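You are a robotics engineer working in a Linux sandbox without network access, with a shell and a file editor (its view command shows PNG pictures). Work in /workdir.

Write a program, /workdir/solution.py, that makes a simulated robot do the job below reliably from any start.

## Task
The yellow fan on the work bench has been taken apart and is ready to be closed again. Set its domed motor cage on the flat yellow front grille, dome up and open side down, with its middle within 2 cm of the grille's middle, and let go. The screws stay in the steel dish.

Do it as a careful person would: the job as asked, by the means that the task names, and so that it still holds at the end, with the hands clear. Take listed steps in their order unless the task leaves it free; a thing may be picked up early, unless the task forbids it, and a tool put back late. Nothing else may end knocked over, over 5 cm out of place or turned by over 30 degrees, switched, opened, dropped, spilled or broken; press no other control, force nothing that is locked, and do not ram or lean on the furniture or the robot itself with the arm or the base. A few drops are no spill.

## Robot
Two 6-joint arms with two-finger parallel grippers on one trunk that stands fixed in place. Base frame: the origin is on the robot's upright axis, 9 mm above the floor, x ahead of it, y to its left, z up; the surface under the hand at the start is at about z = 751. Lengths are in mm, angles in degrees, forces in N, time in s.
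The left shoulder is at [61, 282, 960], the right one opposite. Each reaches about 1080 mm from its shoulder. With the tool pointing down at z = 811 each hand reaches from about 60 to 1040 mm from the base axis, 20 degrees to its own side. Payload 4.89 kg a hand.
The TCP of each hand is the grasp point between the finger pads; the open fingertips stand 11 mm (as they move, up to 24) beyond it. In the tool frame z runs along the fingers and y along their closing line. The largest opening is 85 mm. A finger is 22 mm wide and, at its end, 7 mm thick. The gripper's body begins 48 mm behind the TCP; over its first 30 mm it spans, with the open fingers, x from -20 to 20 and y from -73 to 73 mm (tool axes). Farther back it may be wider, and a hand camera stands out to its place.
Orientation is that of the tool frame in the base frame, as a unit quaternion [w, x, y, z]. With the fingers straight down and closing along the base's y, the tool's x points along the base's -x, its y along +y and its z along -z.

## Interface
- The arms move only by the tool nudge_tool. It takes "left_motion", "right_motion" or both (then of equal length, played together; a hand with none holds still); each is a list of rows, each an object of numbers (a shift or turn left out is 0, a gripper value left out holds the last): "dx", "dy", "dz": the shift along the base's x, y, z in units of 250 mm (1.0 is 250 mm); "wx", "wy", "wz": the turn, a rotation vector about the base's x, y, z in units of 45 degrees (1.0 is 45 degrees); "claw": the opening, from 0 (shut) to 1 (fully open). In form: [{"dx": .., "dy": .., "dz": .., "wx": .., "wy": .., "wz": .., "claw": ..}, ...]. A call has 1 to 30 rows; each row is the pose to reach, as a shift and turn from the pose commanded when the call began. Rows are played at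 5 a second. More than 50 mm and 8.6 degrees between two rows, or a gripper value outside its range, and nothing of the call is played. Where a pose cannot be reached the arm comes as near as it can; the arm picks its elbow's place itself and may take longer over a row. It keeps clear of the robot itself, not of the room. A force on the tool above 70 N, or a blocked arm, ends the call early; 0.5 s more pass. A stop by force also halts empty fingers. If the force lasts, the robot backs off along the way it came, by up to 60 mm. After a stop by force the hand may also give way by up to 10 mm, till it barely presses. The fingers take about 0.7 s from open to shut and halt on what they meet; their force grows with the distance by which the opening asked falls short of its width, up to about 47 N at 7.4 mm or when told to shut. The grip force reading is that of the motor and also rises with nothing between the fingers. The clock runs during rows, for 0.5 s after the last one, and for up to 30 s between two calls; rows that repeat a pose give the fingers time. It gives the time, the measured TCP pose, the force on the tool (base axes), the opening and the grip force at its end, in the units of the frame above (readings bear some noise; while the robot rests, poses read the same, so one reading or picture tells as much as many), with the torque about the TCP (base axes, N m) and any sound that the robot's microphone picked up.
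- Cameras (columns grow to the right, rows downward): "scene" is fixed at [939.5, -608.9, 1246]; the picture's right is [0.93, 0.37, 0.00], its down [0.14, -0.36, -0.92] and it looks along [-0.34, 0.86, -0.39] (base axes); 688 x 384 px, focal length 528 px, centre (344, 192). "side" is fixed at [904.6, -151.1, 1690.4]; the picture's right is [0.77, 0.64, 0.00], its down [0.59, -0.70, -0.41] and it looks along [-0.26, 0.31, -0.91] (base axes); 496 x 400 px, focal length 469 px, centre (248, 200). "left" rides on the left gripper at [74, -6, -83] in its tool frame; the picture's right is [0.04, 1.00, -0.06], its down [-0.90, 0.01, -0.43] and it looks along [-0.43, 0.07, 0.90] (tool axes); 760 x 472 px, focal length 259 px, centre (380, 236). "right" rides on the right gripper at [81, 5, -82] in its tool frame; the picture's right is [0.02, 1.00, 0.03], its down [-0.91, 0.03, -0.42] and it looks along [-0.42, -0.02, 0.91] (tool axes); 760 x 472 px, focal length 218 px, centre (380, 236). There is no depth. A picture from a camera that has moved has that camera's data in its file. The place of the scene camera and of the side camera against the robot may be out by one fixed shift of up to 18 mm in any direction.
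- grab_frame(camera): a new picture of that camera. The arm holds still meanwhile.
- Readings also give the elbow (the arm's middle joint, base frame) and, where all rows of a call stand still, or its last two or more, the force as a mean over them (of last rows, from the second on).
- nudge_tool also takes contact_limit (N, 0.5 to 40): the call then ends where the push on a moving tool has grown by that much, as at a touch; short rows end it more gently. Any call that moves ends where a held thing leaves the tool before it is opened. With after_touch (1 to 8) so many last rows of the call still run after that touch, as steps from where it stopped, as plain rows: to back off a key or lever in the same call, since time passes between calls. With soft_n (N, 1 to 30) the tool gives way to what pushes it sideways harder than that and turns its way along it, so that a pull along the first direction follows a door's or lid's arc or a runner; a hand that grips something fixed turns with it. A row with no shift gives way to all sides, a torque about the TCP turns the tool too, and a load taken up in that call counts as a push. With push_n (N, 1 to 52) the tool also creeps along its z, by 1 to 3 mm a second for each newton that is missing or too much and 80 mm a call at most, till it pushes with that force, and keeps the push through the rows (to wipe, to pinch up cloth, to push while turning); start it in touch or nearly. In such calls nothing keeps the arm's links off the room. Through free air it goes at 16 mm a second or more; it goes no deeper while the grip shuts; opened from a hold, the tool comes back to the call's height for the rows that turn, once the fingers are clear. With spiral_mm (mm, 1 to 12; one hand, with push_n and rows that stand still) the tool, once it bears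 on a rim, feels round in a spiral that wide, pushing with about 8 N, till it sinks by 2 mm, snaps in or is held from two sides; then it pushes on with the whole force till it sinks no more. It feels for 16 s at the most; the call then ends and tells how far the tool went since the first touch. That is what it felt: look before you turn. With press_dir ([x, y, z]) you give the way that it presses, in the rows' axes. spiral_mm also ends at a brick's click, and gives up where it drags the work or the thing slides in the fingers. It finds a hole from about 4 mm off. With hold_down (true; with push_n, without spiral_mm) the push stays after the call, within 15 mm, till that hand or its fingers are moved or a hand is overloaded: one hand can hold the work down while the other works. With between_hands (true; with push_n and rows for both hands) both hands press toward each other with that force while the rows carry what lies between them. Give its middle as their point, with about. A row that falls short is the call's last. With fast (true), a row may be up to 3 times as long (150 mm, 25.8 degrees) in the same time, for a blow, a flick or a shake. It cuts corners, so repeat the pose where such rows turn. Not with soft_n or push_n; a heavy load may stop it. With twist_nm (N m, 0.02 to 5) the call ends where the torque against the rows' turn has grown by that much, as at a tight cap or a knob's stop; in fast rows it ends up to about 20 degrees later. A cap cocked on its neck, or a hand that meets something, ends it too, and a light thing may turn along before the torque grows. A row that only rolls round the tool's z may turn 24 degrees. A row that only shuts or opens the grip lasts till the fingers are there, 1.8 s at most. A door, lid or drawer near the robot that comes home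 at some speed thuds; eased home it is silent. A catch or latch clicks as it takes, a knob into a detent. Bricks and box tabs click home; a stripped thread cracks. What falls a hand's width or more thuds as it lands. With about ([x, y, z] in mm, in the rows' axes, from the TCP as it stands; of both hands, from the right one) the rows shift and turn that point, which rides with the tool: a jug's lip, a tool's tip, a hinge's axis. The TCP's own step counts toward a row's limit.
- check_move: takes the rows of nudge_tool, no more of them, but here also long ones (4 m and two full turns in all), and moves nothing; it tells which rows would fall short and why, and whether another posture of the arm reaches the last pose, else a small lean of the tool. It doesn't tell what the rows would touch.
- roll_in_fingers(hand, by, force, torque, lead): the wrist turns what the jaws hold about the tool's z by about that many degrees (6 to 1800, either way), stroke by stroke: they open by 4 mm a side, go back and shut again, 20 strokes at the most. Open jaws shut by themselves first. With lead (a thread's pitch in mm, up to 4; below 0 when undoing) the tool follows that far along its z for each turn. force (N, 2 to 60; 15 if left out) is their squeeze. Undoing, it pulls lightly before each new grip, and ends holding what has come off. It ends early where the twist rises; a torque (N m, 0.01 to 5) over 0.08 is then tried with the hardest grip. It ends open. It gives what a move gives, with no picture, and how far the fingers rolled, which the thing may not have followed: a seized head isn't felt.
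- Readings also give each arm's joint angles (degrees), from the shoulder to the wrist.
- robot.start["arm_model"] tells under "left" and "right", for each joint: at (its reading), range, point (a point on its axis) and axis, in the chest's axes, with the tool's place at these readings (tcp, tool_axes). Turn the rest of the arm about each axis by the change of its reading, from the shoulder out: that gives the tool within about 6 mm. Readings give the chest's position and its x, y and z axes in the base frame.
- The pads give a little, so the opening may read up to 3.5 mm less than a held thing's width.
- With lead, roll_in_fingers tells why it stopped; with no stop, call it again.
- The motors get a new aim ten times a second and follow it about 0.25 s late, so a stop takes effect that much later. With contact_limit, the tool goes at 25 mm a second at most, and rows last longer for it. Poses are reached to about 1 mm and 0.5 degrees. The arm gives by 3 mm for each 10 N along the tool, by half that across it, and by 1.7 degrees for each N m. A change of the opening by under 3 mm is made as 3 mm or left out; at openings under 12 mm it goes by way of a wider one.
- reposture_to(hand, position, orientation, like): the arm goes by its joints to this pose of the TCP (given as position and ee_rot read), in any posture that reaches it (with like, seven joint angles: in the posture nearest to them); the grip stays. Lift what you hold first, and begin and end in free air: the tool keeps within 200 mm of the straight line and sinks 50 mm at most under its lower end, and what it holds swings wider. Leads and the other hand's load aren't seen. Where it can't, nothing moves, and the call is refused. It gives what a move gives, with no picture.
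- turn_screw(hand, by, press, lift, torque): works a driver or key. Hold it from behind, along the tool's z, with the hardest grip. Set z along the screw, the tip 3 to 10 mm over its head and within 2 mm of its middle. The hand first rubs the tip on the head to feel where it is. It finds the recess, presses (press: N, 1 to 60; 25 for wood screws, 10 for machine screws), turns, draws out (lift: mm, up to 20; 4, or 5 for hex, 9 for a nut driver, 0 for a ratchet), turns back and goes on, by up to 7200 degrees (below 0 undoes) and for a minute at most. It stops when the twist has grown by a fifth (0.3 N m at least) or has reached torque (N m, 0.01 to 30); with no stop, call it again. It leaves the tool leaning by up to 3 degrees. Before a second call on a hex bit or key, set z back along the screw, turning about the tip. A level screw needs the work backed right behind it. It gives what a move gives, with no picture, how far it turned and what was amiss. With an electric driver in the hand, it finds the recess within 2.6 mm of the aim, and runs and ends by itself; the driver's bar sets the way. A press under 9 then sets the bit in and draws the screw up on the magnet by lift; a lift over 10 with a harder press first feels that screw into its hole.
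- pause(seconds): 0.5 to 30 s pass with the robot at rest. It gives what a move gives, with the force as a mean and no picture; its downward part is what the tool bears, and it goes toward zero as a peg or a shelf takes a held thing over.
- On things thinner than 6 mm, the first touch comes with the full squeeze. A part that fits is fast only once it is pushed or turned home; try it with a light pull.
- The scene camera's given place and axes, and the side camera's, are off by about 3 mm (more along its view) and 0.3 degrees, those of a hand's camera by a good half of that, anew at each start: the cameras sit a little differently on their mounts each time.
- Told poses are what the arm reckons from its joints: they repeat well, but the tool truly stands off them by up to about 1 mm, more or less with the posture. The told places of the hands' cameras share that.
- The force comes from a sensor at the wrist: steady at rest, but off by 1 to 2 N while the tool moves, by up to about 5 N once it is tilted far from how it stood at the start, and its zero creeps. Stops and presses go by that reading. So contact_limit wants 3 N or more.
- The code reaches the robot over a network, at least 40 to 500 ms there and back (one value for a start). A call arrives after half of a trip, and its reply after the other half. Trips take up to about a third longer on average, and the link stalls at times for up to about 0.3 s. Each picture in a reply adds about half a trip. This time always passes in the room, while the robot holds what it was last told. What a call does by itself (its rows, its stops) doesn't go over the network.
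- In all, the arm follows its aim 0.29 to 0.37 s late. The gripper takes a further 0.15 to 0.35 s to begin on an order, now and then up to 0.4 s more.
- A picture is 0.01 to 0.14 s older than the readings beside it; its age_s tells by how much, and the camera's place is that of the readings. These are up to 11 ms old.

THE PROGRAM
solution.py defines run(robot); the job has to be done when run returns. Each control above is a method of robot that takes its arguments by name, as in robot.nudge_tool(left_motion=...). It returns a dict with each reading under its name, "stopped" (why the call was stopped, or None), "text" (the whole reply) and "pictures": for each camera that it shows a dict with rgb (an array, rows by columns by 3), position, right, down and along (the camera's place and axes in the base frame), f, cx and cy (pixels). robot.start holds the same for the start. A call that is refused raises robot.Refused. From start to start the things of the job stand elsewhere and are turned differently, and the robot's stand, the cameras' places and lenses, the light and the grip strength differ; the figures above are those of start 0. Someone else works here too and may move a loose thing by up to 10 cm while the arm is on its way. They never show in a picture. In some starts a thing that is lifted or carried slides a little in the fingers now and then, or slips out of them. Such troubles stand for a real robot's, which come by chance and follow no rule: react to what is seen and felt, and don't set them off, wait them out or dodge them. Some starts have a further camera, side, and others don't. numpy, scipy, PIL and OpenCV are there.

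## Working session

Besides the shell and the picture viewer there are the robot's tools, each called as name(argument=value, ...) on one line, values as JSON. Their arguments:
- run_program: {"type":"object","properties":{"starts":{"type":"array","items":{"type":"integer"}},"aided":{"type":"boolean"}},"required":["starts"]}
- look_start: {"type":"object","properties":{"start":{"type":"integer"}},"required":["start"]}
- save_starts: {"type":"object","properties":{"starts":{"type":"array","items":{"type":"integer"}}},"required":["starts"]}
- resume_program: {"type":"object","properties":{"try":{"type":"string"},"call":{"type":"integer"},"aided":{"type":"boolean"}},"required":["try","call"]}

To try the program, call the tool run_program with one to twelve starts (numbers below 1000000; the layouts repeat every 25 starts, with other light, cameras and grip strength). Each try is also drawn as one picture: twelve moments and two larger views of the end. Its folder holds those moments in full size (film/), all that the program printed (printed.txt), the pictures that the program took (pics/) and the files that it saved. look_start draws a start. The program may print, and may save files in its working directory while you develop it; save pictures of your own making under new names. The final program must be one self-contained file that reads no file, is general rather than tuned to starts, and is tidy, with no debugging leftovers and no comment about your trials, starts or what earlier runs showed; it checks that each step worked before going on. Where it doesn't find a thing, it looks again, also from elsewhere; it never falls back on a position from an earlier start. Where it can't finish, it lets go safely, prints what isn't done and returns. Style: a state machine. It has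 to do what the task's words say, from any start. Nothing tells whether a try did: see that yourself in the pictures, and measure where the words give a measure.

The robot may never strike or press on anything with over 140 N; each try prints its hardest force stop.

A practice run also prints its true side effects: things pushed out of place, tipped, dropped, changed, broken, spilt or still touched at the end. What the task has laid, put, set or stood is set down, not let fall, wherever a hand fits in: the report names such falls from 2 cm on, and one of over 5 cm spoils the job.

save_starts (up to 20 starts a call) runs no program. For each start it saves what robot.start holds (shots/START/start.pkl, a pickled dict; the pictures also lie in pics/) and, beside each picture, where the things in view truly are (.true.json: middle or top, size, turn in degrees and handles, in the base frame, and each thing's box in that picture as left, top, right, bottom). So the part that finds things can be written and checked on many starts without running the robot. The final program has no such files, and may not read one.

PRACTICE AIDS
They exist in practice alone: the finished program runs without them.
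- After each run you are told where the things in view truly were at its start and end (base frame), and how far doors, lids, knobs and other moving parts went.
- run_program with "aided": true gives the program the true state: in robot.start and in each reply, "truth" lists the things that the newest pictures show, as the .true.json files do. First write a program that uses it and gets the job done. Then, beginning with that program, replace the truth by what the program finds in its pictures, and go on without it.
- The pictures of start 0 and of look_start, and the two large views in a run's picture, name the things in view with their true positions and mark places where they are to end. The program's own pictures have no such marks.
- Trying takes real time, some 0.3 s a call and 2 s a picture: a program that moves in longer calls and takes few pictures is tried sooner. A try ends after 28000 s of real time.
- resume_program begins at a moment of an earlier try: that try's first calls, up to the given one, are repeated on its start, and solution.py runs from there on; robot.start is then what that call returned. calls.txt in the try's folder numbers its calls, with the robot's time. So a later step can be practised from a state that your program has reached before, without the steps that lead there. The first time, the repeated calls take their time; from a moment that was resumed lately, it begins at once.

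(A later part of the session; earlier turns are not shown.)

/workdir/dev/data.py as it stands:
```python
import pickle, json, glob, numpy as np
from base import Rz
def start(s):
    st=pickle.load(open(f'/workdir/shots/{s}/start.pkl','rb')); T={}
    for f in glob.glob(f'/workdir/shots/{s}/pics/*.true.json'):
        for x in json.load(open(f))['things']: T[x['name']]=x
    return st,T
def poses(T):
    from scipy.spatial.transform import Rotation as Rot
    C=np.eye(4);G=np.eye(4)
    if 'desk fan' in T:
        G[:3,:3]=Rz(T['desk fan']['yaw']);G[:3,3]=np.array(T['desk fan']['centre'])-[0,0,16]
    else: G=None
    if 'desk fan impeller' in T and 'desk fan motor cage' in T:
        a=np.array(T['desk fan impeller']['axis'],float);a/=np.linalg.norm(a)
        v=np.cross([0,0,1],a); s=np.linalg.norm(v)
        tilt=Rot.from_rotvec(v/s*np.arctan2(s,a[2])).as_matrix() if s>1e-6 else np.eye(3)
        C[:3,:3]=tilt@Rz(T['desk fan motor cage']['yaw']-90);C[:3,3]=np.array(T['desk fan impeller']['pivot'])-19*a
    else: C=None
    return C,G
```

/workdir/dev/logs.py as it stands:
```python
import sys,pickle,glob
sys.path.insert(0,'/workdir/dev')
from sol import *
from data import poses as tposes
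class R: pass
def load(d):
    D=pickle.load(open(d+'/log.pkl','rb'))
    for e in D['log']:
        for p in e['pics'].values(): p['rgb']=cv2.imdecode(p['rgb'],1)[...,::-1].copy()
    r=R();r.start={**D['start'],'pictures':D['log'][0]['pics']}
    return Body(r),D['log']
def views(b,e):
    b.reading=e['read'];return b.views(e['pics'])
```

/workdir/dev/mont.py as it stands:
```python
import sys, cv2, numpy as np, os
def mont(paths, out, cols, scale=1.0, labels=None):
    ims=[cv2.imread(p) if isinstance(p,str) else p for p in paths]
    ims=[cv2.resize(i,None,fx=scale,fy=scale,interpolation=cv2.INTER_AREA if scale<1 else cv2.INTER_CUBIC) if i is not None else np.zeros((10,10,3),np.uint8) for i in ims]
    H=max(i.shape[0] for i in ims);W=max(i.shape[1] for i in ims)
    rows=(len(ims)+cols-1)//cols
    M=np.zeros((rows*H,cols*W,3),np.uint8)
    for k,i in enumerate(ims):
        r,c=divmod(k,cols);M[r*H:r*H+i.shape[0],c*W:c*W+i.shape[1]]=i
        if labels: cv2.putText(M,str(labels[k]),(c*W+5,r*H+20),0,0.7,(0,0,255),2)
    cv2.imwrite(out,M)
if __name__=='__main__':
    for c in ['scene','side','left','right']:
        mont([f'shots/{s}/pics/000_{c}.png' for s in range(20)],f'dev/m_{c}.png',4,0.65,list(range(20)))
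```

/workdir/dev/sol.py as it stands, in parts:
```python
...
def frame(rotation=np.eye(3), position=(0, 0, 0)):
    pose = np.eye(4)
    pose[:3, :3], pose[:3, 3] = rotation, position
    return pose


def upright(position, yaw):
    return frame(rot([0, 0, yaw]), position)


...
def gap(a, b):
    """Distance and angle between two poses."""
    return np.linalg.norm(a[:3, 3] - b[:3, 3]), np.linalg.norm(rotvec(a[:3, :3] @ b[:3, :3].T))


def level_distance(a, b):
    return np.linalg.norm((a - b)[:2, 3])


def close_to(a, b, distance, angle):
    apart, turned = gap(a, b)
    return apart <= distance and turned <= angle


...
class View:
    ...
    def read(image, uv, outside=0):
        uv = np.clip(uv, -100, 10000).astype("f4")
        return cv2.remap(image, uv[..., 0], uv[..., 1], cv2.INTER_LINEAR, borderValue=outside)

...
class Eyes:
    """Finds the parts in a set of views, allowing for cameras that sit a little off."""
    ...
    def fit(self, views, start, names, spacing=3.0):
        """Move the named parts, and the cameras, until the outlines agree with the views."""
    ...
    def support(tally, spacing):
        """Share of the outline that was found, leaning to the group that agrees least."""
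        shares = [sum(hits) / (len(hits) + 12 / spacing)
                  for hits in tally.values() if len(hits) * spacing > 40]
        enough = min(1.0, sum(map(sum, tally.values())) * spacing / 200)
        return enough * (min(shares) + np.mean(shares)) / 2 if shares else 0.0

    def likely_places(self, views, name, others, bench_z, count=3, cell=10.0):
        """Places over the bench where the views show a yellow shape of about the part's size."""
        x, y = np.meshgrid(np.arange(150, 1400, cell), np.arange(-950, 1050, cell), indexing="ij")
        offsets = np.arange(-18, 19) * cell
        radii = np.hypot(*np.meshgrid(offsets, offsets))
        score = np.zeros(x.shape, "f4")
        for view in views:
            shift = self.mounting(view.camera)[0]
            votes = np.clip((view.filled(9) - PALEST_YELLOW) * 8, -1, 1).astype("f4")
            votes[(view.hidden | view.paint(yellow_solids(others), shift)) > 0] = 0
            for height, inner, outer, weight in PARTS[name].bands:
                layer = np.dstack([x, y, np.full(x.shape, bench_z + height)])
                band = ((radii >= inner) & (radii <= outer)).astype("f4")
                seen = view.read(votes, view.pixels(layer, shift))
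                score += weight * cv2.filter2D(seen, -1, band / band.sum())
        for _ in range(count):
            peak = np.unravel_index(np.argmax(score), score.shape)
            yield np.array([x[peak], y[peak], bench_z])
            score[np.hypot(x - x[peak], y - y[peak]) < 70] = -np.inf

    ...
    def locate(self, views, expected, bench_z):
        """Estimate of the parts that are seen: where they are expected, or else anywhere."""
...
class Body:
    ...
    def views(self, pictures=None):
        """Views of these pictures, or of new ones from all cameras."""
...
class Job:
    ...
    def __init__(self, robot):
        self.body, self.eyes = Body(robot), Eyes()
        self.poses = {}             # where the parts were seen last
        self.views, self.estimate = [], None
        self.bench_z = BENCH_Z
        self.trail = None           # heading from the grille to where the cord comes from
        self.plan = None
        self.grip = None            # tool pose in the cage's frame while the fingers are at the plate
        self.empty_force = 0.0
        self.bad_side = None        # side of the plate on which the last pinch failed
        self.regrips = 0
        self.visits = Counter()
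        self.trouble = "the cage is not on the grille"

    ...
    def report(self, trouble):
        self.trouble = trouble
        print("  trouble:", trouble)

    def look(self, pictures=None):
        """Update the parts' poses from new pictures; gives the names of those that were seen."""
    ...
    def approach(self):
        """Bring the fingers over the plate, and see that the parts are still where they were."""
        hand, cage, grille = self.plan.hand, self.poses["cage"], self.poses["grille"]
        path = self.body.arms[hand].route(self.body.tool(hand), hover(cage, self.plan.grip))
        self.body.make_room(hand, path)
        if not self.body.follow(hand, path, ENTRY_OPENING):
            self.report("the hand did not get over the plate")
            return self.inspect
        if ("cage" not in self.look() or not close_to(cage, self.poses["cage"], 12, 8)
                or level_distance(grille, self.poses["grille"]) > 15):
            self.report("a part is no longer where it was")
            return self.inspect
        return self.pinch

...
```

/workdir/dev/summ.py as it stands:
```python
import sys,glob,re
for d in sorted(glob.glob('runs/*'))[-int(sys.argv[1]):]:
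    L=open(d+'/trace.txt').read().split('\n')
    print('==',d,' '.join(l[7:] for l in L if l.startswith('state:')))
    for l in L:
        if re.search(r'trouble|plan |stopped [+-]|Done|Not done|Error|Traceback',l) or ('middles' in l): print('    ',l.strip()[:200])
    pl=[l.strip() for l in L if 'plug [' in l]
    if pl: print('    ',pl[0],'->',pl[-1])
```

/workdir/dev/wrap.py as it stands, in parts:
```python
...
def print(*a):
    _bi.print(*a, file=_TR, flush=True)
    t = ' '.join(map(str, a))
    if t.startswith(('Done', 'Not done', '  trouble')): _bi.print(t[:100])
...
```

View /workdir/dev/a.png

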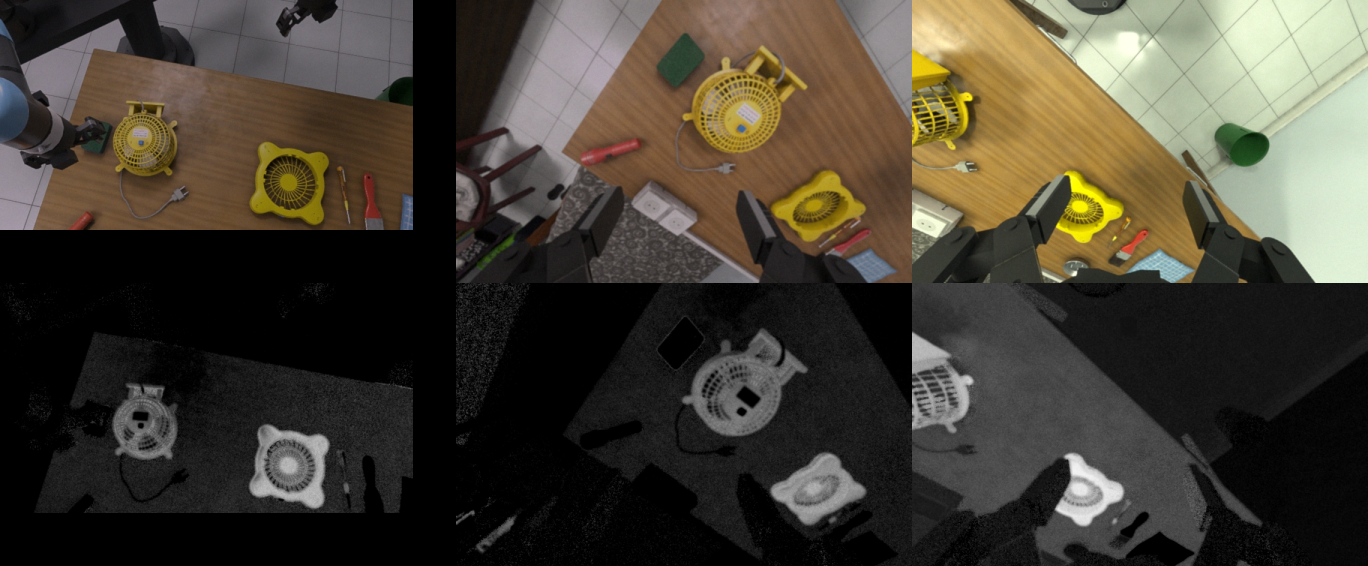

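```bash
cd /workdir && python - <<'E'
s=open('dev/sol.py').read()
def rep(a,b):
    global s
    assert s.count(a)==1,(a,s.count(a))
    s=s.replace(a,b)
rep("bench_z, count=3, cell=10.0","bench_z, count=6, cell=10.0")
rep('''        if ("cage" not in self.look() or not close_to(cage, self.poses["cage"], 12, 8)
                or level_distance(grille, self.poses["grille"]) > 15):
            self.report("a part is no longer where it was")
''','''        if "cage" not in self.look():
            self.report("the cage is not to be seen from over its plate")
            self.bad_side = self.plan.side
            return self.inspect
        if (not close_to(cage, self.poses["cage"], 12, 8)
                or level_distance(grille, self.poses["grille"]) > 15):
            self.report("a part is no longer where it was")
''')
rep("# side of the plate on which the last pinch failed","# side of the plate on which the last attempt failed")
open('dev/sol.py','w').write(s)
E
cat > dev/t_replay.py <<'E'
import sys,glob,importlib,time
sys.path.insert(0,'/workdir/dev')
import logs
from logs import load,tposes,np,cv2
cv2.setNumThreads(1)
M=importlib.import_module(sys.argv[1]);logs.Body=M.Body
from multiprocessing import Pool
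def one(d):
    b,L=load(d);out=[];rng=np.random.default_rng(0)
    for i,e in enumerate(L):
        b.reading=e['read'];V=b.views(e['pics']);E=M.Eyes();E.fixed_shifts=e['fixed']
        est=E.locate(V,e['expected'],e['bench']);C,G=tposes(e['truth'])
        row=dict(d=d,i=i)
        for n,T in (('cage',C),('grille',G)):
            P=est.poses.get(n)
            row[n]=(est.support.get(n,0),np.nan if P is None or T is None else np.linalg.norm((P-T)[:3,3]),P is not None)
        # a stale expectation: the part is believed to be elsewhere
        if len(est.poses)==2 and i%2:
            n=('cage','grille')[(i//2)%2];a=rng.uniform(0,6.3);r=rng.uniform(15,100)
            wrong=M.frame(position=(r*np.cos(a),r*np.sin(a),0))@est.poses[n]@M.upright((0,0,0),rng.uniform(-25,25))
            f=E.fit(V,{**est.poses,n:wrong},[n]);off=M.gap(f.poses[n],est.poses[n])[0]
            l=E.locate(V,{**est.poses,n:wrong},e['bench'])
            row['stale']=(f.support[n] if off>8 else np.nan,M.gap(l.poses[n],est.poses[n])[0] if n in l.poses else np.nan)
        out.append(row)
    return out
if __name__=='__main__':
    D=sorted(sum((glob.glob(f'runs/{p}*') for p in sys.argv[2:]),[]))
    with Pool(2) as p: A=sum(p.map(one,D),[])
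    np.set_printoptions(suppress=True,precision=2,linewidth=150)
    for n in ('cage','grille'):
        a=np.array([r[n] for r in A],float)
        print(n,len(a),'sup',np.percentile(a[:,0],[0,1,5,50]),'err',np.nanpercentile(a[:,1],[50,90,99,100]),'low',[(r['d'][5:],r['i'],round(float(r[n][0]),2)) for r in A if r[n][0]<.65][:12])
    a=np.array([r['stale'] for r in A if 'stale' in r])
    print('stale',len(a),'false support',np.nanpercentile(a[:,0],[50,90,99,100]),'relocated',np.nanpercentile(a[:,1],[50,90,99,100]),'lost',np.isnan(a[:,1]).sum(),[(r['d'][5:],r['i'],np.round(r['stale'],2)) for r in A if 'stale' in r and not r['stale'][1]<6])
E
export OMP_NUM_THREADS=1 OPENBLAS_NUM_THREADS=1; time python dev/t_replay.py sol 013 014 015
```

```text
cage 438 sup [0.68 0.75 0.82 0.88] err [2.3  3.72 5.26 5.53] low []
grille 438 sup [0.63 0.72 0.81 0.92] err [ 2.31  3.98  8.29 14.34] low [('014_start2002', 3, 0.63)]
stale 206 false support [0.05 0.18 0.44 0.56] relocated [0.05 0.21 1.01 1.08] lost 2 [('013_start1006', 25, array([0.02,  nan])), ('013_start1006', 33, array([0.06,  nan]))]
real	2m55.700s
user	5m29.820s
sys	0m0.869s
```

```bash
cd /workdir && export OMP_NUM_THREADS=1 OPENBLAS_NUM_THREADS=1; python dev/t_all.py sol nh; python dev/t_replay.py sol_v2 013 014; grep -n "state:\|see " runs/013_start1006/trace.txt | awk '/see cage/{i++; if(i==26||i==34) print prev, $0} /state/{prev=$0}' | cut -c1-200
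```

```text
['sol', 'nh'] time 0.8 5.7
cage sup [0.73 0.77 0.82 0.88] xy [1.46 2.51 4.73] yaw [0.29 0.53 0.91] missed [] wrong [] low []
grille sup [0.72 0.83 0.86 0.91] xy [2.15 3.92 7.4 ] yaw [0.26 0.6  0.75] missed [] wrong [] low []
cage 284 sup [0.52 0.62 0.74 0.85] err [2.31 3.9  5.3  5.68] low [('013_start1003', 5, 0.52), ('013_start1009', 1, 0.64), ('013_start1009', 2, 0.62), ('013_start1009', 7, 0.65), ('013_start1009', 9, 0.61), ('014_start2003', 5, 0.61)]
grille 284 sup [0.59 0.66 0.75 0.92] err [ 2.36  4.11  8.03 12.76] low [('013_start1007', 2, 0.62), ('013_start1007', 3, 0.59), ('014_start2002', 3, 0.64)]
stale 134 false support [0.05 0.26 0.42 0.58] relocated [0.05 0.28 1.07 2.58] lost 2 [('013_start1006', 25, array([0.03,  nan])), ('013_start1006', 33, array([0.11,  nan]))]
163:state: align 164:      see cage (937.5 68.6 795.3 yaw 171.6 tilt 0.8) 0.75 err [ 0.9  0.8 -2.7] -0.4 true tilt 1.3 cpu 0.3
203:state: align 204:      see cage (937.5 68.5 795.3 yaw 171.6 tilt 0.8) 0.76 err [ 0.9  0.7 -2.7] -0.4 true tilt 1.3 cpu 0.3
```

```bash
cd /workdir && cat dev/sol.py dev/wrap.py > solution.py && python -c "import ast;ast.parse(open('solution.py').read())"
```

```text
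(no output)
```

run_program(starts=[3007,4102,4110,4094,4093,4100,4113,3012,3014,3015,3016,3017])

```text
start 3007: the program ran to its end; ended at 153 s after 115 calls; force stops 0; side effects: none; picture: runs/021_start3007/film.png
truly, at the start (base frame, mm): desk fan motor cage middle [576.0, -168.0, 823.0], turned 122.0 degrees; desk fan middle [943.0, 56.0, 769.0], turned -141.0 degrees; desk fan switch middle [559.0, -185.0, 885.0], slid to 0.0 (shut 0.0, open 12.0); sponge middle [445.0, -345.0, 769.0]; desk fan impeller middle [568.0, -173.0, 777.0], turned to 0.3 degrees (shut 0.0, open 360.0); desk fan cord middle [687.0, -235.0, 774.0]; torch middle [620.0, -472.0, 775.0], turned -20.0 degrees
truly, at the end (base frame, mm): desk fan motor cage middle [936.0, 49.0, 839.0], turned -50.0 degrees; desk fan middle [944.0, 56.0, 769.0], turned -141.0 degrees; desk fan switch middle [948.0, 67.0, 902.0], slid to 0.0 (shut 0.0, open 12.0); desk fan impeller middle [944.0, 56.0, 793.0], turned to -20.2 degrees (shut 0.0, open 360.0); tester screwdriver middle [1117.0, 109.0, 761.0], turned -40.0 degrees; desk fan cord middle [736.0, -180.0, 780.0]; paint brush middle [1167.0, 185.0, 761.0], turned -50.0 degrees; desk fan plug middle [781.0, -207.0, 760.0], turned -3.0 degrees; spray bottle trigger middle [1336.0, 102.0, 978.0], turned to -0.0 degrees (shut 0.0, open 20.0); screw dish middle [1233.0, -30.0, 765.0], turned -141.0 degrees
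truly, parts that move: desk fan switch slides from 0 (shut) to 12 (open) mm: 0 at the start, 0 to 0 on the way, 0 at the end; desk fan impeller turns from 0 (shut) to 360 (open) degrees: 0.3 at the start, -34 to 0.3 on the way, -20.2 at the end; spray bottle trigger turns from 0 (shut) to 20 (open) degrees: -0 at the start, -0 to -0 on the way, -0 at the end
  trouble: the cage has slid far down in the fingers
Done: the motor cage is seated on the grille and the hands are clear.

start 4102: the program ran to its end; ended at 73 s after 67 calls; force stops 0; side effects: none; picture: runs/021_start4102/film.png
truly, at the start (base frame, mm): desk fan motor cage middle [660.0, -132.0, 824.0], turned -124.0 degrees; desk fan middle [908.0, 86.0, 770.0], turned -135.0 degrees; desk fan switch middle [682.0, -140.0, 886.0], slid to 0.0 (shut 0.0, open 12.0); desk fan cord middle [626.0, -243.0, 776.0]; desk fan impeller middle [668.0, -137.0, 778.0], turned to -12.8 degrees (shut 0.0, open 360.0); sponge middle [470.0, -351.0, 770.0]; desk fan plug middle [810.0, -276.0, 761.0], turned 82.0 degrees; torch middle [660.0, -548.0, 776.0], turned -86.0 degrees
truly, at the end (base frame, mm): desk fan motor cage middle [902.0, 79.0, 840.0], turned -45.0 degrees; desk fan middle [909.0, 87.0, 770.0], turned -135.0 degrees; desk fan switch middle [912.0, 98.0, 903.0], slid to 0.0 (shut 0.0, open 12.0); desk fan impeller middle [909.0, 87.0, 794.0], turned to -15.2 degrees (shut 0.0, open 360.0); desk fan cord middle [765.0, -168.0, 781.0]; tester screwdriver middle [1066.0, 158.0, 762.0], turned -53.0 degrees; desk fan plug middle [810.0, -276.0, 761.0], turned 82.0 degrees; paint brush middle [1131.0, 202.0, 762.0], turned -46.0 degrees; screw dish middle [1205.0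, 30.0, 766.0], turned -135.0 degrees
truly, parts that move: desk fan switch slides from 0 (shut) to 12 (open) mm: 0 at the start, 0 to 0 on the way, 0 at the end; desk fan impeller turns from 0 (shut) to 360 (open) degrees: -12.8 at the start, -17 to -9.3 on the way, -15.2 at the end; spares drawer slides from 0 (shut) to 320 (open) mm: 0 at the start, 0 to 0 on the way, 0 at the end
Done: the motor cage is seated on the grille and the hands are clear.

start 4110: the program ran to its end; ended at 85 s after 70 calls; force stops 0; side effects: none; picture: runs/021_start4110/film.png
truly, at the start (base frame, mm): desk fan motor cage middle [704.0, -103.0, 821.0], turned 62.0 degrees; desk fan middle [945.0, 65.0, 768.0], turned -140.0 degrees; desk fan switch middle [681.0, -98.0, 884.0], slid to -0.0 (shut 0.0, open 12.0); desk fan impeller middle [696.0, -99.0, 775.0], turned to -8.7 degrees (shut 0.0, open 360.0); desk fan cord middle [759.0, -232.0, 773.0]; desk fan plug middle [768.0, -269.0, 759.0], turned 106.0 degrees; sponge middle [458.0, -345.0, 768.0]; torch middle [666.0, -524.0, 774.0], turned -41.0 degrees
truly, at the end (base frame, mm): desk fan motor cage middle [938.0, 59.0, 838.0], turned -49.0 degrees; desk fan middle [946.0, 66.0, 768.0], turned -139.0 degrees; desk fan switch middle [950.0, 77.0, 901.0], slid to 0.0 (shut 0.0, open 12.0); desk fan impeller middle [947.0, 66.0, 792.0], turned to -1.1 degrees (shut 0.0, open 360.0); tester screwdriver middle [1082.0, 157.0, 760.0], turned -68.0 degrees; paint brush middle [1158.0, 226.0, 760.0], turned -78.0 degrees; desk fan cord middle [775.0, -193.0, 778.0]; desk fan plug middle [768.0, -269.0, 759.0], turned 105.0 degrees; spray bottle middle [1325.0, 80.0, 886.0], turned -169.0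 degrees; screw dish middle [1236.0, -15.0, 763.0], turned -140.0 degrees; dust cloth middle [1319.0, 300.0, 752.0], its own corners [[1320.0, 445.0, 752.0], [1179.0, 309.0, 753.0], [1315.0, 166.0, 752.0], [1456.0, 302.0, 752.0]], 100% lying open
truly, parts that move: desk fan switch slides from 0 (shut) to 12 (open) mm: -0 at the start, -0 to -0 on the way, 0 at the end; desk fan impeller turns from 0 (shut) to 360 (open) degrees: -8.7 at the start, -11.1 to 0.1 on the way, -1.1 at the end; spares drawer slides from 0 (shut) to 320 (open) mm: 0 at the start, 0 to 0 on the way, 0 at the end; tool drawer slides from 0 (shut) to 320 (open) mm: 0 at the start, 0 to 0 on the way, 0 at the end; spray bottle trigger turns from 0 (shut) to 20 (open) degrees: -0 at the start, -0 to -0 on the way, -0 at the end
Done: the motor cage is seated on the grille and the hands are clear.

start 4094: the program ran to its end; ended at 66 s after 67 calls; force stops 0; side effects: none; picture: runs/021_start4094/film.png
truly, at the start (base frame, mm): desk fan motor cage middle [599.0, -237.0, 835.0], turned -54.0 degrees; desk fan middle [929.0, -26.0, 781.0], turned -139.0 degrees; desk fan switch middle [614.0, -218.0, 897.0], slid to 0.0 (shut 0.0, open 12.0); desk fan cord middle [658.0, -312.0, 786.0]; desk fan plug middle [751.0, -314.0, 772.0], turned 124.0 degrees; desk fan impeller middle [606.0, -231.0, 789.0], turned to -0.2 degrees (shut 0.0, open 360.0); torch middle [672.0, -581.0, 787.0], turned -45.0 degrees; sponge middle [484.0, -424.0, 781.0]
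truly, at the end (base frame, mm): desk fan motor cage middle [922.0, -32.0, 851.0], turned -48.0 degrees; desk fan middle [930.0, -25.0, 781.0], turned -138.0 degrees; desk fan switch middle [933.0, -14.0, 914.0], slid to 0.0 (shut 0.0, open 12.0); desk fan impeller middle [930.0, -25.0, 806.0], turned to 1.5 degrees (shut 0.0, open 360.0); desk fan cord middle [749.0, -261.0, 798.0]; desk fan plug middle [751.0, -314.0, 772.0], turned 124.0 degrees; tester screwdriver middle [1112.0, 19.0, 773.0], turned -46.0 degrees; screw dish middle [1222.0, -101.0, 777.0], turned -139.0 degrees; paint brush middle [1165.0, 126.0, 773.0], turned -68.0 degrees
truly, parts that move: desk fan switch slides from 0 (shut) to 12 (open) mm: 0 at the start, 0 to 0 on the way, 0 at the end; desk fan impeller turns from 0 (shut) to 360 (open) degrees: -0.2 at the start, -4.9 to 1.7 on the way, 1.5 at the end; spares drawer slides from 0 (shut) to 320 (open) mm: 0 at the start, 0 to 0 on the way, 0 at the end
Done: the motor cage is seated on the grille and the hands are clear.

start 4093: the program ran to its end; ended at 85 s after 72 calls; force stops 0; side effects: none; picture: runs/021_start4093/film.png
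truly, at the start (base frame, mm): desk fan motor cage middle [633.0, -204.0, 827.0], turned -124.0 degrees; desk fan middle [947.0, 109.0, 774.0], turned -131.0 degrees; desk fan switch middle [656.0, -212.0, 890.0], slid to 0.0 (shut 0.0, open 12.0); desk fan cord middle [668.0, -252.0, 779.0]; desk fan impeller middle [641.0, -210.0, 782.0], turned to -0.0 degrees (shut 0.0, open 360.0); sponge middle [538.0, -331.0, 774.0]; desk fan plug middle [816.0, -190.0, 765.0], turned 5.0 degrees; torch middle [766.0, -520.0, 780.0], turned -72.0 degrees
truly, at the end (base frame, mm): desk fan motor cage middle [941.0, 102.0, 844.0], turned -41.0 degrees; desk fan middle [949.0, 110.0, 774.0], turned -131.0 degrees; desk fan switch middle [950.0, 122.0, 907.0], slid to 0.0 (shut 0.0, open 12.0); desk fan impeller middle [948.0, 110.0, 798.0], turned to -4.8 degrees (shut 0.0, open 360.0); desk fan cord middle [785.0, -154.0, 784.0]; tester screwdriver middle [1062.0, 231.0, 766.0], turned -26.0 degrees; desk fan plug middle [816.0, -190.0, 765.0], turned 5.0 degrees; paint brush middle [1140.0, 270.0, 766.0], turned -31.0 degrees
truly, parts that move: desk fan switch slides from 0 (shut) to 12 (open) mm: 0 at the start, 0 to 0 on the way, 0 at the end; desk fan impeller turns from 0 (shut) to 360 (open) degrees: -0 at the start, -5.1 to 0.3 on the way, -4.8 at the end; spares drawer slides from 0 (shut) to 320 (open) mm: 0 at the start, 0 to 0 on the way, 0 at the end; tool drawer slides from 0 (shut) to 320 (open) mm: 0 at the start, 0 to 0 on the way, 0 at the end
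Done: the motor cage is seated on the grille and the hands are clear.

start 4100: the program ran to its end; ended at 92 s after 68 calls; force stops 0; side effects: none; picture: runs/021_start4100/film.png
truly, at the start (base frame, mm): desk fan motor cage middle [672.0, -36.0, 821.0], turned -31.0 degrees; desk fan middle [947.0, 219.0, 767.0], turned -128.0 degrees; desk fan switch middle [679.0, -13.0, 884.0], slid to 0.0 (shut 0.0, open 12.0); sponge middle [566.0, -301.0, 767.0]; desk fan impeller middle [677.0, -28.0, 775.0], turned to -0.0 degrees (shut 0.0, open 360.0); desk fan cord middle [734.0, -148.0, 772.0]; desk fan plug middle [859.0, -63.0, 758.0], turned 32.0 degrees
truly, at the end (base frame, mm): desk fan motor cage middle [940.0, 211.0, 837.0], turned -38.0 degrees; desk fan middle [947.0, 219.0, 767.0], turned -128.0 degrees; desk fan switch middle [949.0, 231.0, 901.0], slid to 0.0 (shut 0.0, open 12.0); desk fan cord middle [804.0, -66.0, 783.0]; desk fan impeller middle [947.0, 219.0, 792.0], turned to -1.5 degrees (shut 0.0, open 360.0); desk fan plug middle [859.0, -63.0, 758.0], turned 32.0 degrees; tester screwdriver middle [1108.0, 312.0, 759.0], turned -49.0 degrees; paint brush middle [1133.0, 377.0, 760.0], turned -50.0 degrees; screw dish middle [1249.0, 197.0, 763.0], turned -128.0 degrees
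truly, parts that move: desk fan switch slides from 0 (shut) to 12 (open) mm: 0 at the start, 0 to 0 on the way, 0 at the end; desk fan impeller turns from 0 (shut) to 360 (open) degrees: -0 at the start, -3.7 to -0 on the way, -1.5 at the end; spares drawer slides from 0 (shut) to 320 (open) mm: 0 at the start, 0 to 0 on the way, 0 at the end; tool drawer slides from 0 (shut) to 320 (open) mm: 0 at the start, 0 to 0 on the way, 0 at the end
Done: the motor cage is seated on the grille and the hands are clear.

start 4113: the program ran to its end; ended at 90 s after 69 calls; force stops 0; side effects: none; picture: runs/021_start4113/film.png
truly, at the start (base frame, mm): desk fan motor cage middle [619.0, -235.0, 833.0], turned -125.0 degrees; desk fan middle [964.0, -43.0, 779.0], turned -142.0 degrees; desk fan switch middle [642.0, -243.0, 896.0], slid to 0.0 (shut 0.0, open 12.0); desk fan cord middle [617.0, -316.0, 784.0]; desk fan impeller middle [627.0, -241.0, 787.0], turned to 4.1 degrees (shut 0.0, open 360.0); desk fan plug middle [743.0, -318.0, 770.0], turned 26.0 degrees; sponge middle [553.0, -443.0, 780.0]; torch middle [603.0, -613.0, 786.0], turned -68.0 degrees
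truly, at the end (base frame, mm): desk fan motor cage middle [957.0, -48.0, 850.0], turned -52.0 degrees; desk fan middle [966.0, -41.0, 779.0], turned -142.0 degrees; desk fan switch middle [969.0, -30.0, 913.0], slid to 0.0 (shut 0.0, open 12.0); desk fan impeller middle [965.0, -41.0, 804.0], turned to 0.1 degrees (shut 0.0, open 360.0); desk fan cord middle [744.0, -257.0, 792.0]; tester screwdriver middle [1149.0, 36.0, 772.0], turned -40.0 degrees; desk fan plug middle [743.0, -318.0, 770.0], turned 26.0 degrees
truly, parts that move: desk fan switch slides from 0 (shut) to 12 (open) mm: 0 at the start, 0 to 0 on the way, 0 at the end; desk fan impeller turns from 0 (shut) to 360 (open) degrees: 4.1 at the start, 0.1 to 4.8 on the way, 0.1 at the end; spares drawer slides from 0 (shut) to 320 (open) mm: 0 at the start, 0 to 0 on the way, 0 at the end; tool drawer slides from 0 (shut) to 320 (open) mm: 0 at the start, 0 to 0 on the way, 0 at the end
Done: the motor cage is seated on the grille and the hands are clear.

start 3012: the program ran to its end; ended at 68 s after 66 calls; force stops 0; side effects: none; picture: runs/021_start3012/film.png
truly, at the start (base frame, mm): desk fan motor cage middle [749.0, -110.0, 821.0], turned -10.0 degrees; desk fan middle [971.0, 65.0, 767.0], turned -137.0 degrees; sponge middle [520.0, -313.0, 767.0]; desk fan switch middle [748.0, -86.0, 883.0], slid to 0.0 (shut 0.0, open 12.0); desk fan cord middle [751.0, -239.0, 780.0]; desk fan impeller middle [751.0, -100.0, 775.0], turned to -17.9 degrees (shut 0.0, open 360.0); torch middle [665.0, -475.0, 773.0], turned -96.0 degrees
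truly, at the end (base frame, mm): desk fan motor cage middle [964.0, 58.0, 837.0], turned -47.0 degrees; desk fan middle [972.0, 66.0, 767.0], turned -137.0 degrees; desk fan switch middle [975.0, 77.0, 901.0], slid to 0.0 (shut 0.0, open 12.0); desk fan impeller middle [972.0, 66.0, 792.0], turned to -30.2 degrees (shut 0.0, open 360.0); desk fan cord middle [835.0, -165.0, 780.0]; tester screwdriver middle [1115.0, 133.0, 759.0], turned -62.0 degrees; desk fan plug middle [796.0, -234.0, 758.0], turned -2.0 degrees; paint brush middle [1222.0, 187.0, 759.0], turned -68.0 degrees
truly, parts that move: desk fan switch slides from 0 (shut) to 12 (open) mm: 0 at the start, 0 to 0 on the way, 0 at the end; desk fan impeller turns from 0 (shut) to 360 (open) degrees: -17.9 at the start, -32.5 to -17.9 on the way, -30.2 at the end; spares drawer slides from 0 (shut) to 320 (open) mm: 0 at the start, 0 to 0 on the way, 0 at the end; tool drawer slides from 0 (shut) to 320 (open) mm: 0 at the start, 0 to 0 on the way, 0 at the end
Done: the motor cage is seated on the grille and the hands are clear.

start 3014: the program ran to its end; ended at 69 s after 67 calls; force stops 0; side effects: none; picture: runs/021_start3014/film.png
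truly, at the start (base frame, mm): desk fan motor cage middle [687.0, -214.0, 838.0], turned -32.0 degrees; desk fan middle [959.0, 23.0, 784.0], turned -136.0 degrees; desk fan switch middle [694.0, -191.0, 901.0], slid to 0.0 (shut 0.0, open 12.0); sponge middle [574.0, -433.0, 784.0]; desk fan cord middle [794.0, -356.0, 796.0]; torch middle [707.0, -577.0, 790.0], turned -16.0 degrees; desk fan impeller middle [692.0, -206.0, 792.0], turned to -18.7 degrees (shut 0.0, open 360.0); desk fan plug middle [809.0, -253.0, 775.0], turned 115.0 degrees
truly, at the end (base frame, mm): desk fan motor cage middle [951.0, 15.0, 854.0], turned -46.0 degrees; desk fan middle [959.0, 23.0, 784.0], turned -136.0 degrees; desk fan switch middle [962.0, 34.0, 918.0], slid to 0.0 (shut 0.0, open 12.0); desk fan impeller middle [959.0, 23.0, 809.0], turned to -24.4 degrees (shut 0.0, open 360.0); desk fan cord middle [888.0, -223.0, 799.0]; desk fan plug middle [809.0, -253.0, 775.0], turned 115.0 degrees; tester screwdriver middle [1118.0, 100.0, 776.0], turned -52.0 degrees
truly, parts that move: desk fan switch slides from 0 (shut) to 12 (open) mm: 0 at the start, 0 to 0 on the way, 0 at the end; desk fan impeller turns from 0 (shut) to 360 (open) degrees: -18.7 at the start, -25.4 to -18.7 on the way, -24.4 at the end; spares drawer slides from 0 (shut) to 320 (open) mm: 0 at the start, 0 to 0 on the way, 0 at the end; tool drawer slides from 0 (shut) to 320 (open) mm: 0 at the start, 0 to 0 on the way, 0 at the end
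Done: the motor cage is seated on the grille and the hands are clear.

start 3015: the program ran to its end; ended at 99 s after 69 calls; force stops 0; side effects: none; picture: runs/021_start3015/film.png
truly, at the start (base frame, mm): desk fan motor cage middle [690.0, -213.0, 840.0], turned -83.0 degrees; desk fan middle [972.0, -35.0, 786.0], turned -141.0 degrees; desk fan switch middle [712.0, -204.0, 902.0], slid to 0.0 (shut 0.0, open 12.0); desk fan cord middle [703.0, -332.0, 791.0]; sponge middle [531.0, -386.0, 786.0]; torch middle [666.0, -638.0, 792.0], turned -23.0 degrees; desk fan impeller middle [699.0, -211.0, 794.0], turned to -0.3 degrees (shut 0.0, open 360.0); desk fan plug middle [822.0, -341.0, 777.0], turned 51.0 degrees
truly, at the end (base frame, mm): desk fan motor cage middle [966.0, -40.0, 856.0], turned -50.0 degrees; desk fan middle [974.0, -33.0, 786.0], turned -141.0 degrees; desk fan switch middle [978.0, -22.0, 919.0], slid to 0.0 (shut 0.0, open 12.0); desk fan impeller middle [974.0, -33.0, 810.0], turned to -1.1 degrees (shut 0.0, open 360.0); desk fan cord middle [796.0, -280.0, 799.0]; desk fan plug middle [822.0, -341.0, 777.0], turned 51.0 degrees; tester screwdriver middle [1163.0, 11.0, 778.0], turned -67.0 degrees; paint brush middle [1180.0, 124.0, 778.0], turned -32.0 degrees
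truly, parts that move: desk fan switch slides from 0 (shut) to 12 (open) mm: 0 at the start, 0 to 0 on the way, 0 at the end; desk fan impeller turns from 0 (shut) to 360 (open) degrees: -0.3 at the start, -1.1 to 1.2 on the way, -1.1 at the end; spares drawer slides from 0 (shut) to 320 (open) mm: 0 at the start, 0 to 0 on the way, 0 at the end; tool drawer slides from 0 (shut) to 320 (open) mm: 0 at the start, 0 to 0 on the way, 0 at the end
Done: the motor cage is seated on the grille and the hands are clear.

start 3016: the program ran to its end; ended at 73 s after 67 calls; force stops 0; side effects: none; picture: runs/021_start3016/film.png
truly, at the start (base frame, mm): desk fan motor cage middle [651.0, -136.0, 825.0], turned -69.0 degrees; desk fan middle [950.0, 82.0, 771.0], turned -134.0 degrees; desk fan switch middle [670.0, -123.0, 888.0], slid to 0.0 (shut 0.0, open 12.0); desk fan cord middle [699.0, -250.0, 777.0]; desk fan impeller middle [659.0, -133.0, 779.0], turned to -0.2 degrees (shut 0.0, open 360.0); sponge middle [587.0, -327.0, 772.0]; desk fan plug middle [841.0, -207.0, 762.0], turned 44.0 degrees; torch middle [703.0, -544.0, 778.0], turned -19.0 degrees; spares drawer middle [645.0, -89.0, 639.0], slid to 0.0 (shut 0.0, open 320.0)
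truly, at the end (base frame, mm): desk fan motor cage middle [943.0, 75.0, 842.0], turned -43.0 degrees; desk fan middle [951.0, 83.0, 771.0], turned -134.0 degrees; desk fan switch middle [953.0, 94.0, 905.0], slid to 0.0 (shut 0.0, open 12.0); desk fan impeller middle [951.0, 83.0, 796.0], turned to -1.4 degrees (shut 0.0, open 360.0); desk fan cord middle [795.0, -186.0, 787.0]; desk fan plug middle [841.0, -207.0, 762.0], turned 44.0 degrees; tester screwdriver middle [1086.0, 187.0, 763.0], turned -39.0 degrees
truly, parts that move: desk fan switch slides from 0 (shut) to 12 (open) mm: 0 at the start, 0 to 0 on the way, 0 at the end; desk fan impeller turns from 0 (shut) to 360 (open) degrees: -0.2 at the start, -2.4 to 0 on the way, -1.4 at the end; spares drawer slides from 0 (shut) to 320 (open) mm: 0 at the start, 0 to 0 on the way, 0 at the end; tool drawer slides from 0 (shut) to 320 (open) mm: 0 at the start, 0 to 0 on the way, 0 at the end
Done: the motor cage is seated on the grille and the hands are clear.

start 3017: the program ran to its end; ended at 84 s after 66 calls; force stops 0; side effects: none; picture: runs/021_start3017/film.png
truly, at the start (base frame, mm): desk fan motor cage middle [699.0, -109.0, 833.0], turned -35.0 degrees; desk fan middle [966.0, 128.0, 780.0], turned -132.0 degrees; desk fan switch middle [707.0, -87.0, 896.0], slid to 0.0 (shut 0.0, open 12.0); desk fan impeller middle [704.0, -102.0, 788.0], turned to -44.9 degrees (shut 0.0, open 360.0); sponge middle [605.0, -355.0, 780.0]; desk fan plug middle [750.0, -294.0, 772.0], turned 120.0 degrees; desk fan cord middle [805.0, -274.0, 793.0]
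truly, at the end (base frame, mm): desk fan motor cage middle [959.0, 121.0, 850.0], turned -42.0 degrees; desk fan middle [967.0, 129.0, 780.0], turned -132.0 degrees; desk fan switch middle [969.0, 140.0, 913.0], slid to 0.0 (shut 0.0, open 12.0); desk fan impeller middle [966.0, 129.0, 804.0], turned to -54.2 degrees (shut 0.0, open 360.0); desk fan cord middle [897.0, -154.0, 792.0]; desk fan plug middle [787.0, -190.0, 771.0], turned 81.0 degrees; tester screwdriver middle [1122.0, 222.0, 772.0], turned -34.0 degrees; paint brush middle [1131.0, 288.0, 772.0], turned -31.0 degrees
truly, parts that move: desk fan switch slides from 0 (shut) to 12 (open) mm: 0 at the start, 0 to 0 on the way, 0 at the end; desk fan impeller turns from 0 (shut) to 360 (open) degrees: -44.9 at the start, -54.7 to -44.9 on the way, -54.2 at the end; spares drawer slides from 0 (shut) to 320 (open) mm: 0 at the start, 0 to 0 on the way, 0 at the end; tool drawer slides from 0 (shut) to 320 (open) mm: 0 at the start, 0 to 0 on the way, 0 at the end
Done: the motor cage is seated on the grille and the hands are clear.
```

```bash
cd /workdir && python dev/summ.py 12 | grep -A8 -E "3017|3007" | cut -c1-200 | head -30; python - <<'E'
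import sys;sys.path.insert(0,'dev')
from mont import mont
import glob
f=sorted(glob.glob('runs/021_start3017/pics/*_scene.png'));print(len(f))
mont(f,'dev/a.png',3,0.75,[x.split('/')[-1][:3] for x in f])
E
```

```text
== runs/021_start3007 survey inspect choose approach pinch lift turn carry carry put_down release withdraw inspect choose approach pinch lift turn carry carry carry carry align align lower release wit
     the middles are 428.7 mm apart, the axes 437.5 mm; the cage is -21.4 mm over its seat and tilted by 0.2 degrees
     plan [-1, 1] 10.1 right side -1 lean 30 flip 1 turn -172 goalyaw -141 cost 3.4 on_grille True
     trouble: the cage has slid far down in the fingers
     the middles are 477.2 mm apart, the axes 456.5 mm; the cage is -19.3 mm over its seat and tilted by 12.0 degrees
     plan [-1, 1] 4.5 left side -1 lean 20 flip 1 turn 1 goalyaw -141 cost 1.1 on_grille True
     the middles are 9.4 mm apart, the axes 1.2 mm; the cage is -2.2 mm over its seat and tilted by 0.9 degrees
     the middles are 10.2 mm apart, the axes 1.2 mm; the cage is -3.5 mm over its seat and tilted by 2.3 degrees
     Done: the motor cage is seated on the grille and the hands are clear.
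--
== runs/021_start3017 survey inspect choose approach pinch lift turn carry carry carry align align lower release withdraw inspect finish
     the middles are 357.5 mm apart, the axes 348.7 mm; the cage is -19.7 mm over its seat and tilted by 0.1 degrees
     plan [-1] 19.5 left side -1 lean 20 flip 1 turn -7 goalyaw -132 cost 0.2 on_grille True
     the middles are 9.0 mm apart, the axes 1.5 mm; the cage is -1.1 mm over its seat and tilted by 1.5 degrees
     the middles are 10.1 mm apart, the axes 1.0 mm; the cage is -3.5 mm over its seat and tilted by 2.2 degrees
     Done: the motor cage is seated on the grille and the hands are clear.
== runs/021_start4093 survey inspect choose approach pinch lift turn carry carry carry carry align align lower release withdraw inspect finish
     the middles are 441.0 mm apart, the axes 439.3 mm; the cage is -22.5 mm over its seat and tilted by 0.1 degrees
     plan [-1] 8.5 left side -1 lean 20 flip 1 turn 83 goalyaw -131 cost 1.2 on_grille True
11
```

View /workdir/dev/a.png

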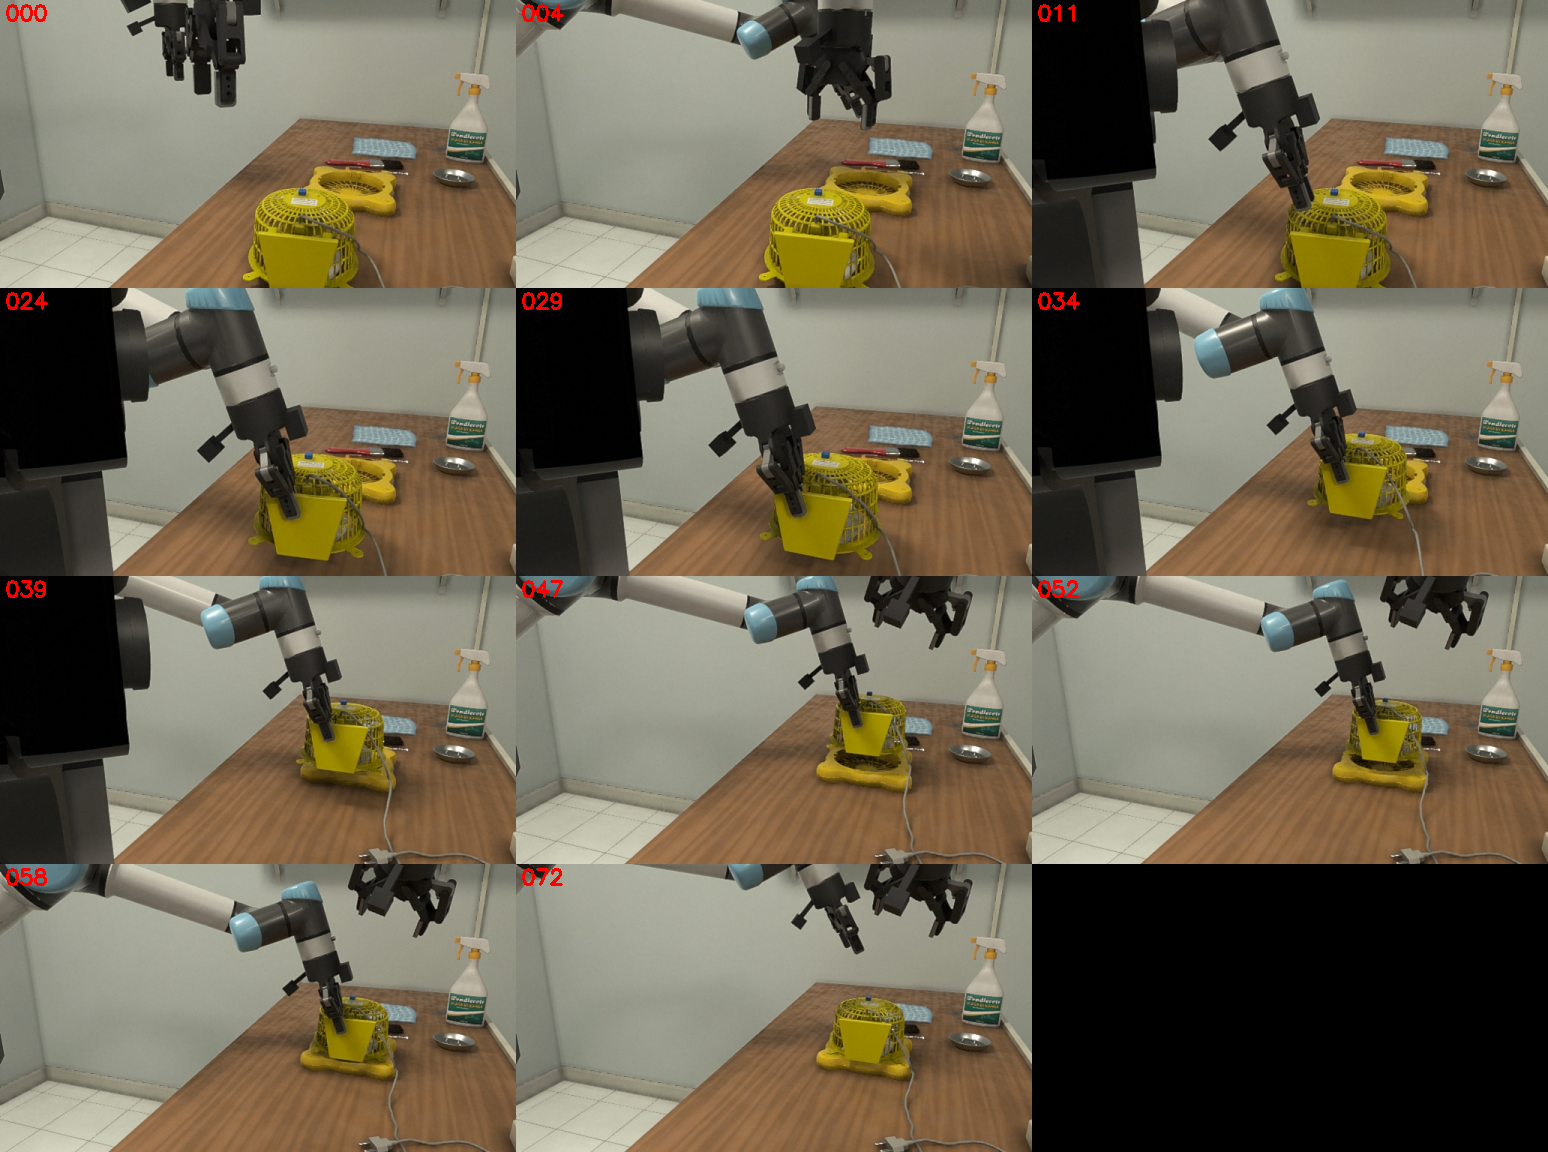

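```bash
cd /workdir && ls -d runs/*start17 runs/*17 | sort -u; grep plug runs/012_start17/trace.txt | uniq -c; grep "nudge" runs/021_start3017/trace.txt | cut -c1-130 | sed -n 6,14p; python - <<'E'
import sys;sys.path.insert(0,'dev')
from mont import mont
import glob
f=sorted(glob.glob('runs/021_start3017/pics/*_right.png'));g=sorted(glob.glob('runs/021_start3017/pics/*_side.png'))
f=[f[i] for i in (0,4,5,6)]+[g[i] for i in (0,4,5,6)]
mont(f,'dev/a.png',4,0.52,[x.split('/')[-1][:3] for x in f])
E
```

```text
runs/012_start17
runs/021_start3017
      3       plug [750.0, -295.0, 772.0]
      2       plug [749.0, -296.0, 771.0]
      1       plug [752.0, -290.0, 772.0]
      5       plug [752.0, -281.0, 771.0]
      #15 nudge t=26.6 left n=20 p=[634.1, -177.6, 871.2] F=[0.0, -1.0, 0.8] T=[0.05, 0.06, 0.03] w=20.4 roll=2.1  
      #16 nudge t=28.3 left n=1 p=[634.0, -177.5, 870.9] F=[1.2, -1.1, -0.9] T=[0.17, 0.15, 0.03] w=8.0 roll=2.0  
      #18 nudge t=31.9 left n=7 p=[634.9, -177.6, 914.6] F=[0.6, -1.6, -5.3] T=[-0.05, 0.35, 0.05] w=8.0 roll=2.1  
      #24 nudge t=37.0 left n=3 p=[625.6, -167.9, 915.6] F=[0.5, -0.8, -5.1] T=[-0.1, 0.35, 0.03] w=8.0 roll=-5.4  
      #29 nudge t=41.7 left n=10 p=[720.7, -80.6, 914.3] F=[-0.2, -0.9, -4.5] T=[-0.09, 0.28, 0.05] w=8.0 roll=-14.7  
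      #34 nudge t=46.1 left n=9 p=[805.2, -3.0, 930.4] F=[0.2, -1.4, -4.3] T=[-0.01, 0.34, 0.07] w=8.0 roll=-22.3  
      #39 nudge t=51.4 left n=9 p=[880.3, 64.8, 929.7] F=[-0.6, -1.2, -5.3] T=[-0.09, 0.21, 0.07] w=8.0 roll=-28.3  
      #40 nudge t=56.8 right n=22 p=[842.2, -111.6, 1118.0] F=[1.0, 0.1, -0.2] T=[0.01, 0.03, 0.08] w=85.3 roll=-20.6  
      #45 nudge t=60.0 left n=3 p=[881.8, 63.9, 914.3] F=[-0.1, -1.3, -4.6] T=[-0.04, 0.3, 0.06] w=8.0 roll=-27.7  
```

View /workdir/dev/a.png

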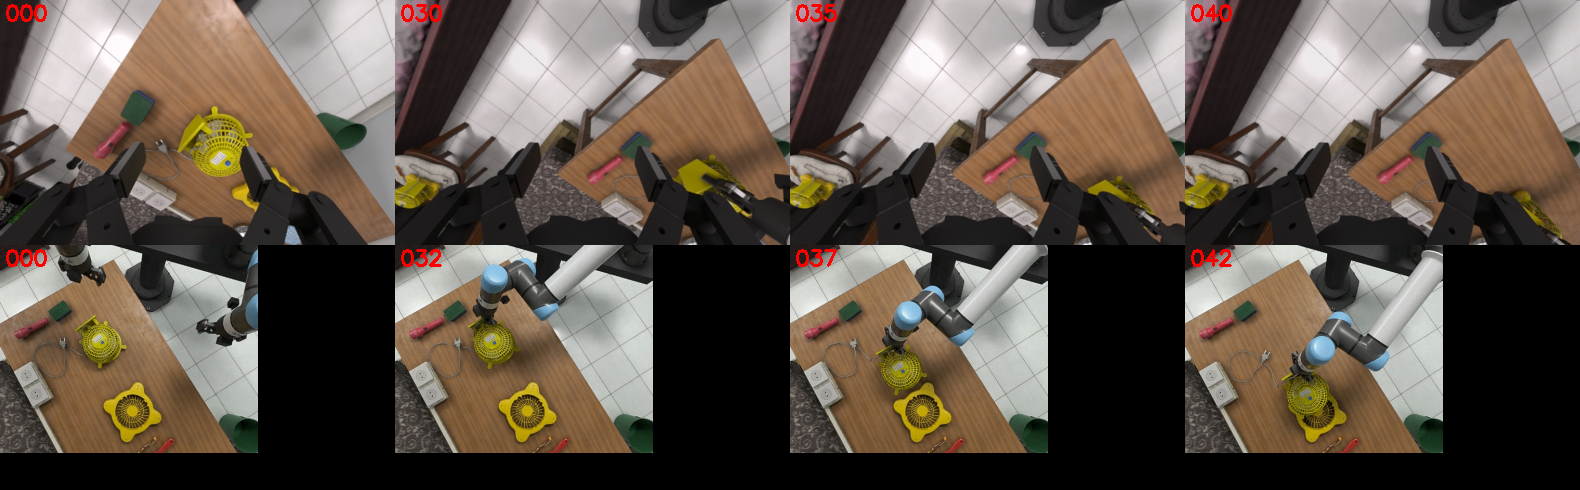

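```bash
cd /workdir && python - <<'E'
import sys;sys.path.insert(0,'dev')
from mont import mont
import glob,cv2
g=sorted(glob.glob('runs/021_start3017/pics/*_side.png'))
ims=[cv2.imread(g[i])[110:370,20:330] for i in (4,5,6,10)]
mont(ims,'dev/a.png',2,2,[g[i].split('/')[-1][:3] for i in (4,5,6,10)])
E
python - <<'E'
import glob,re,numpy as np
for d in sorted(glob.glob('/workdir/runs/01[234]*')):
    P=[eval(l.split('plug')[1]) for l in open(d+'/trace.txt') if 'plug [' in l]
    if P:
        m=np.linalg.norm(np.array(P[-1])-P[0])
        if m>8: print(d[-14:],round(m))
E
```

```text
ns/012_start17 14
```

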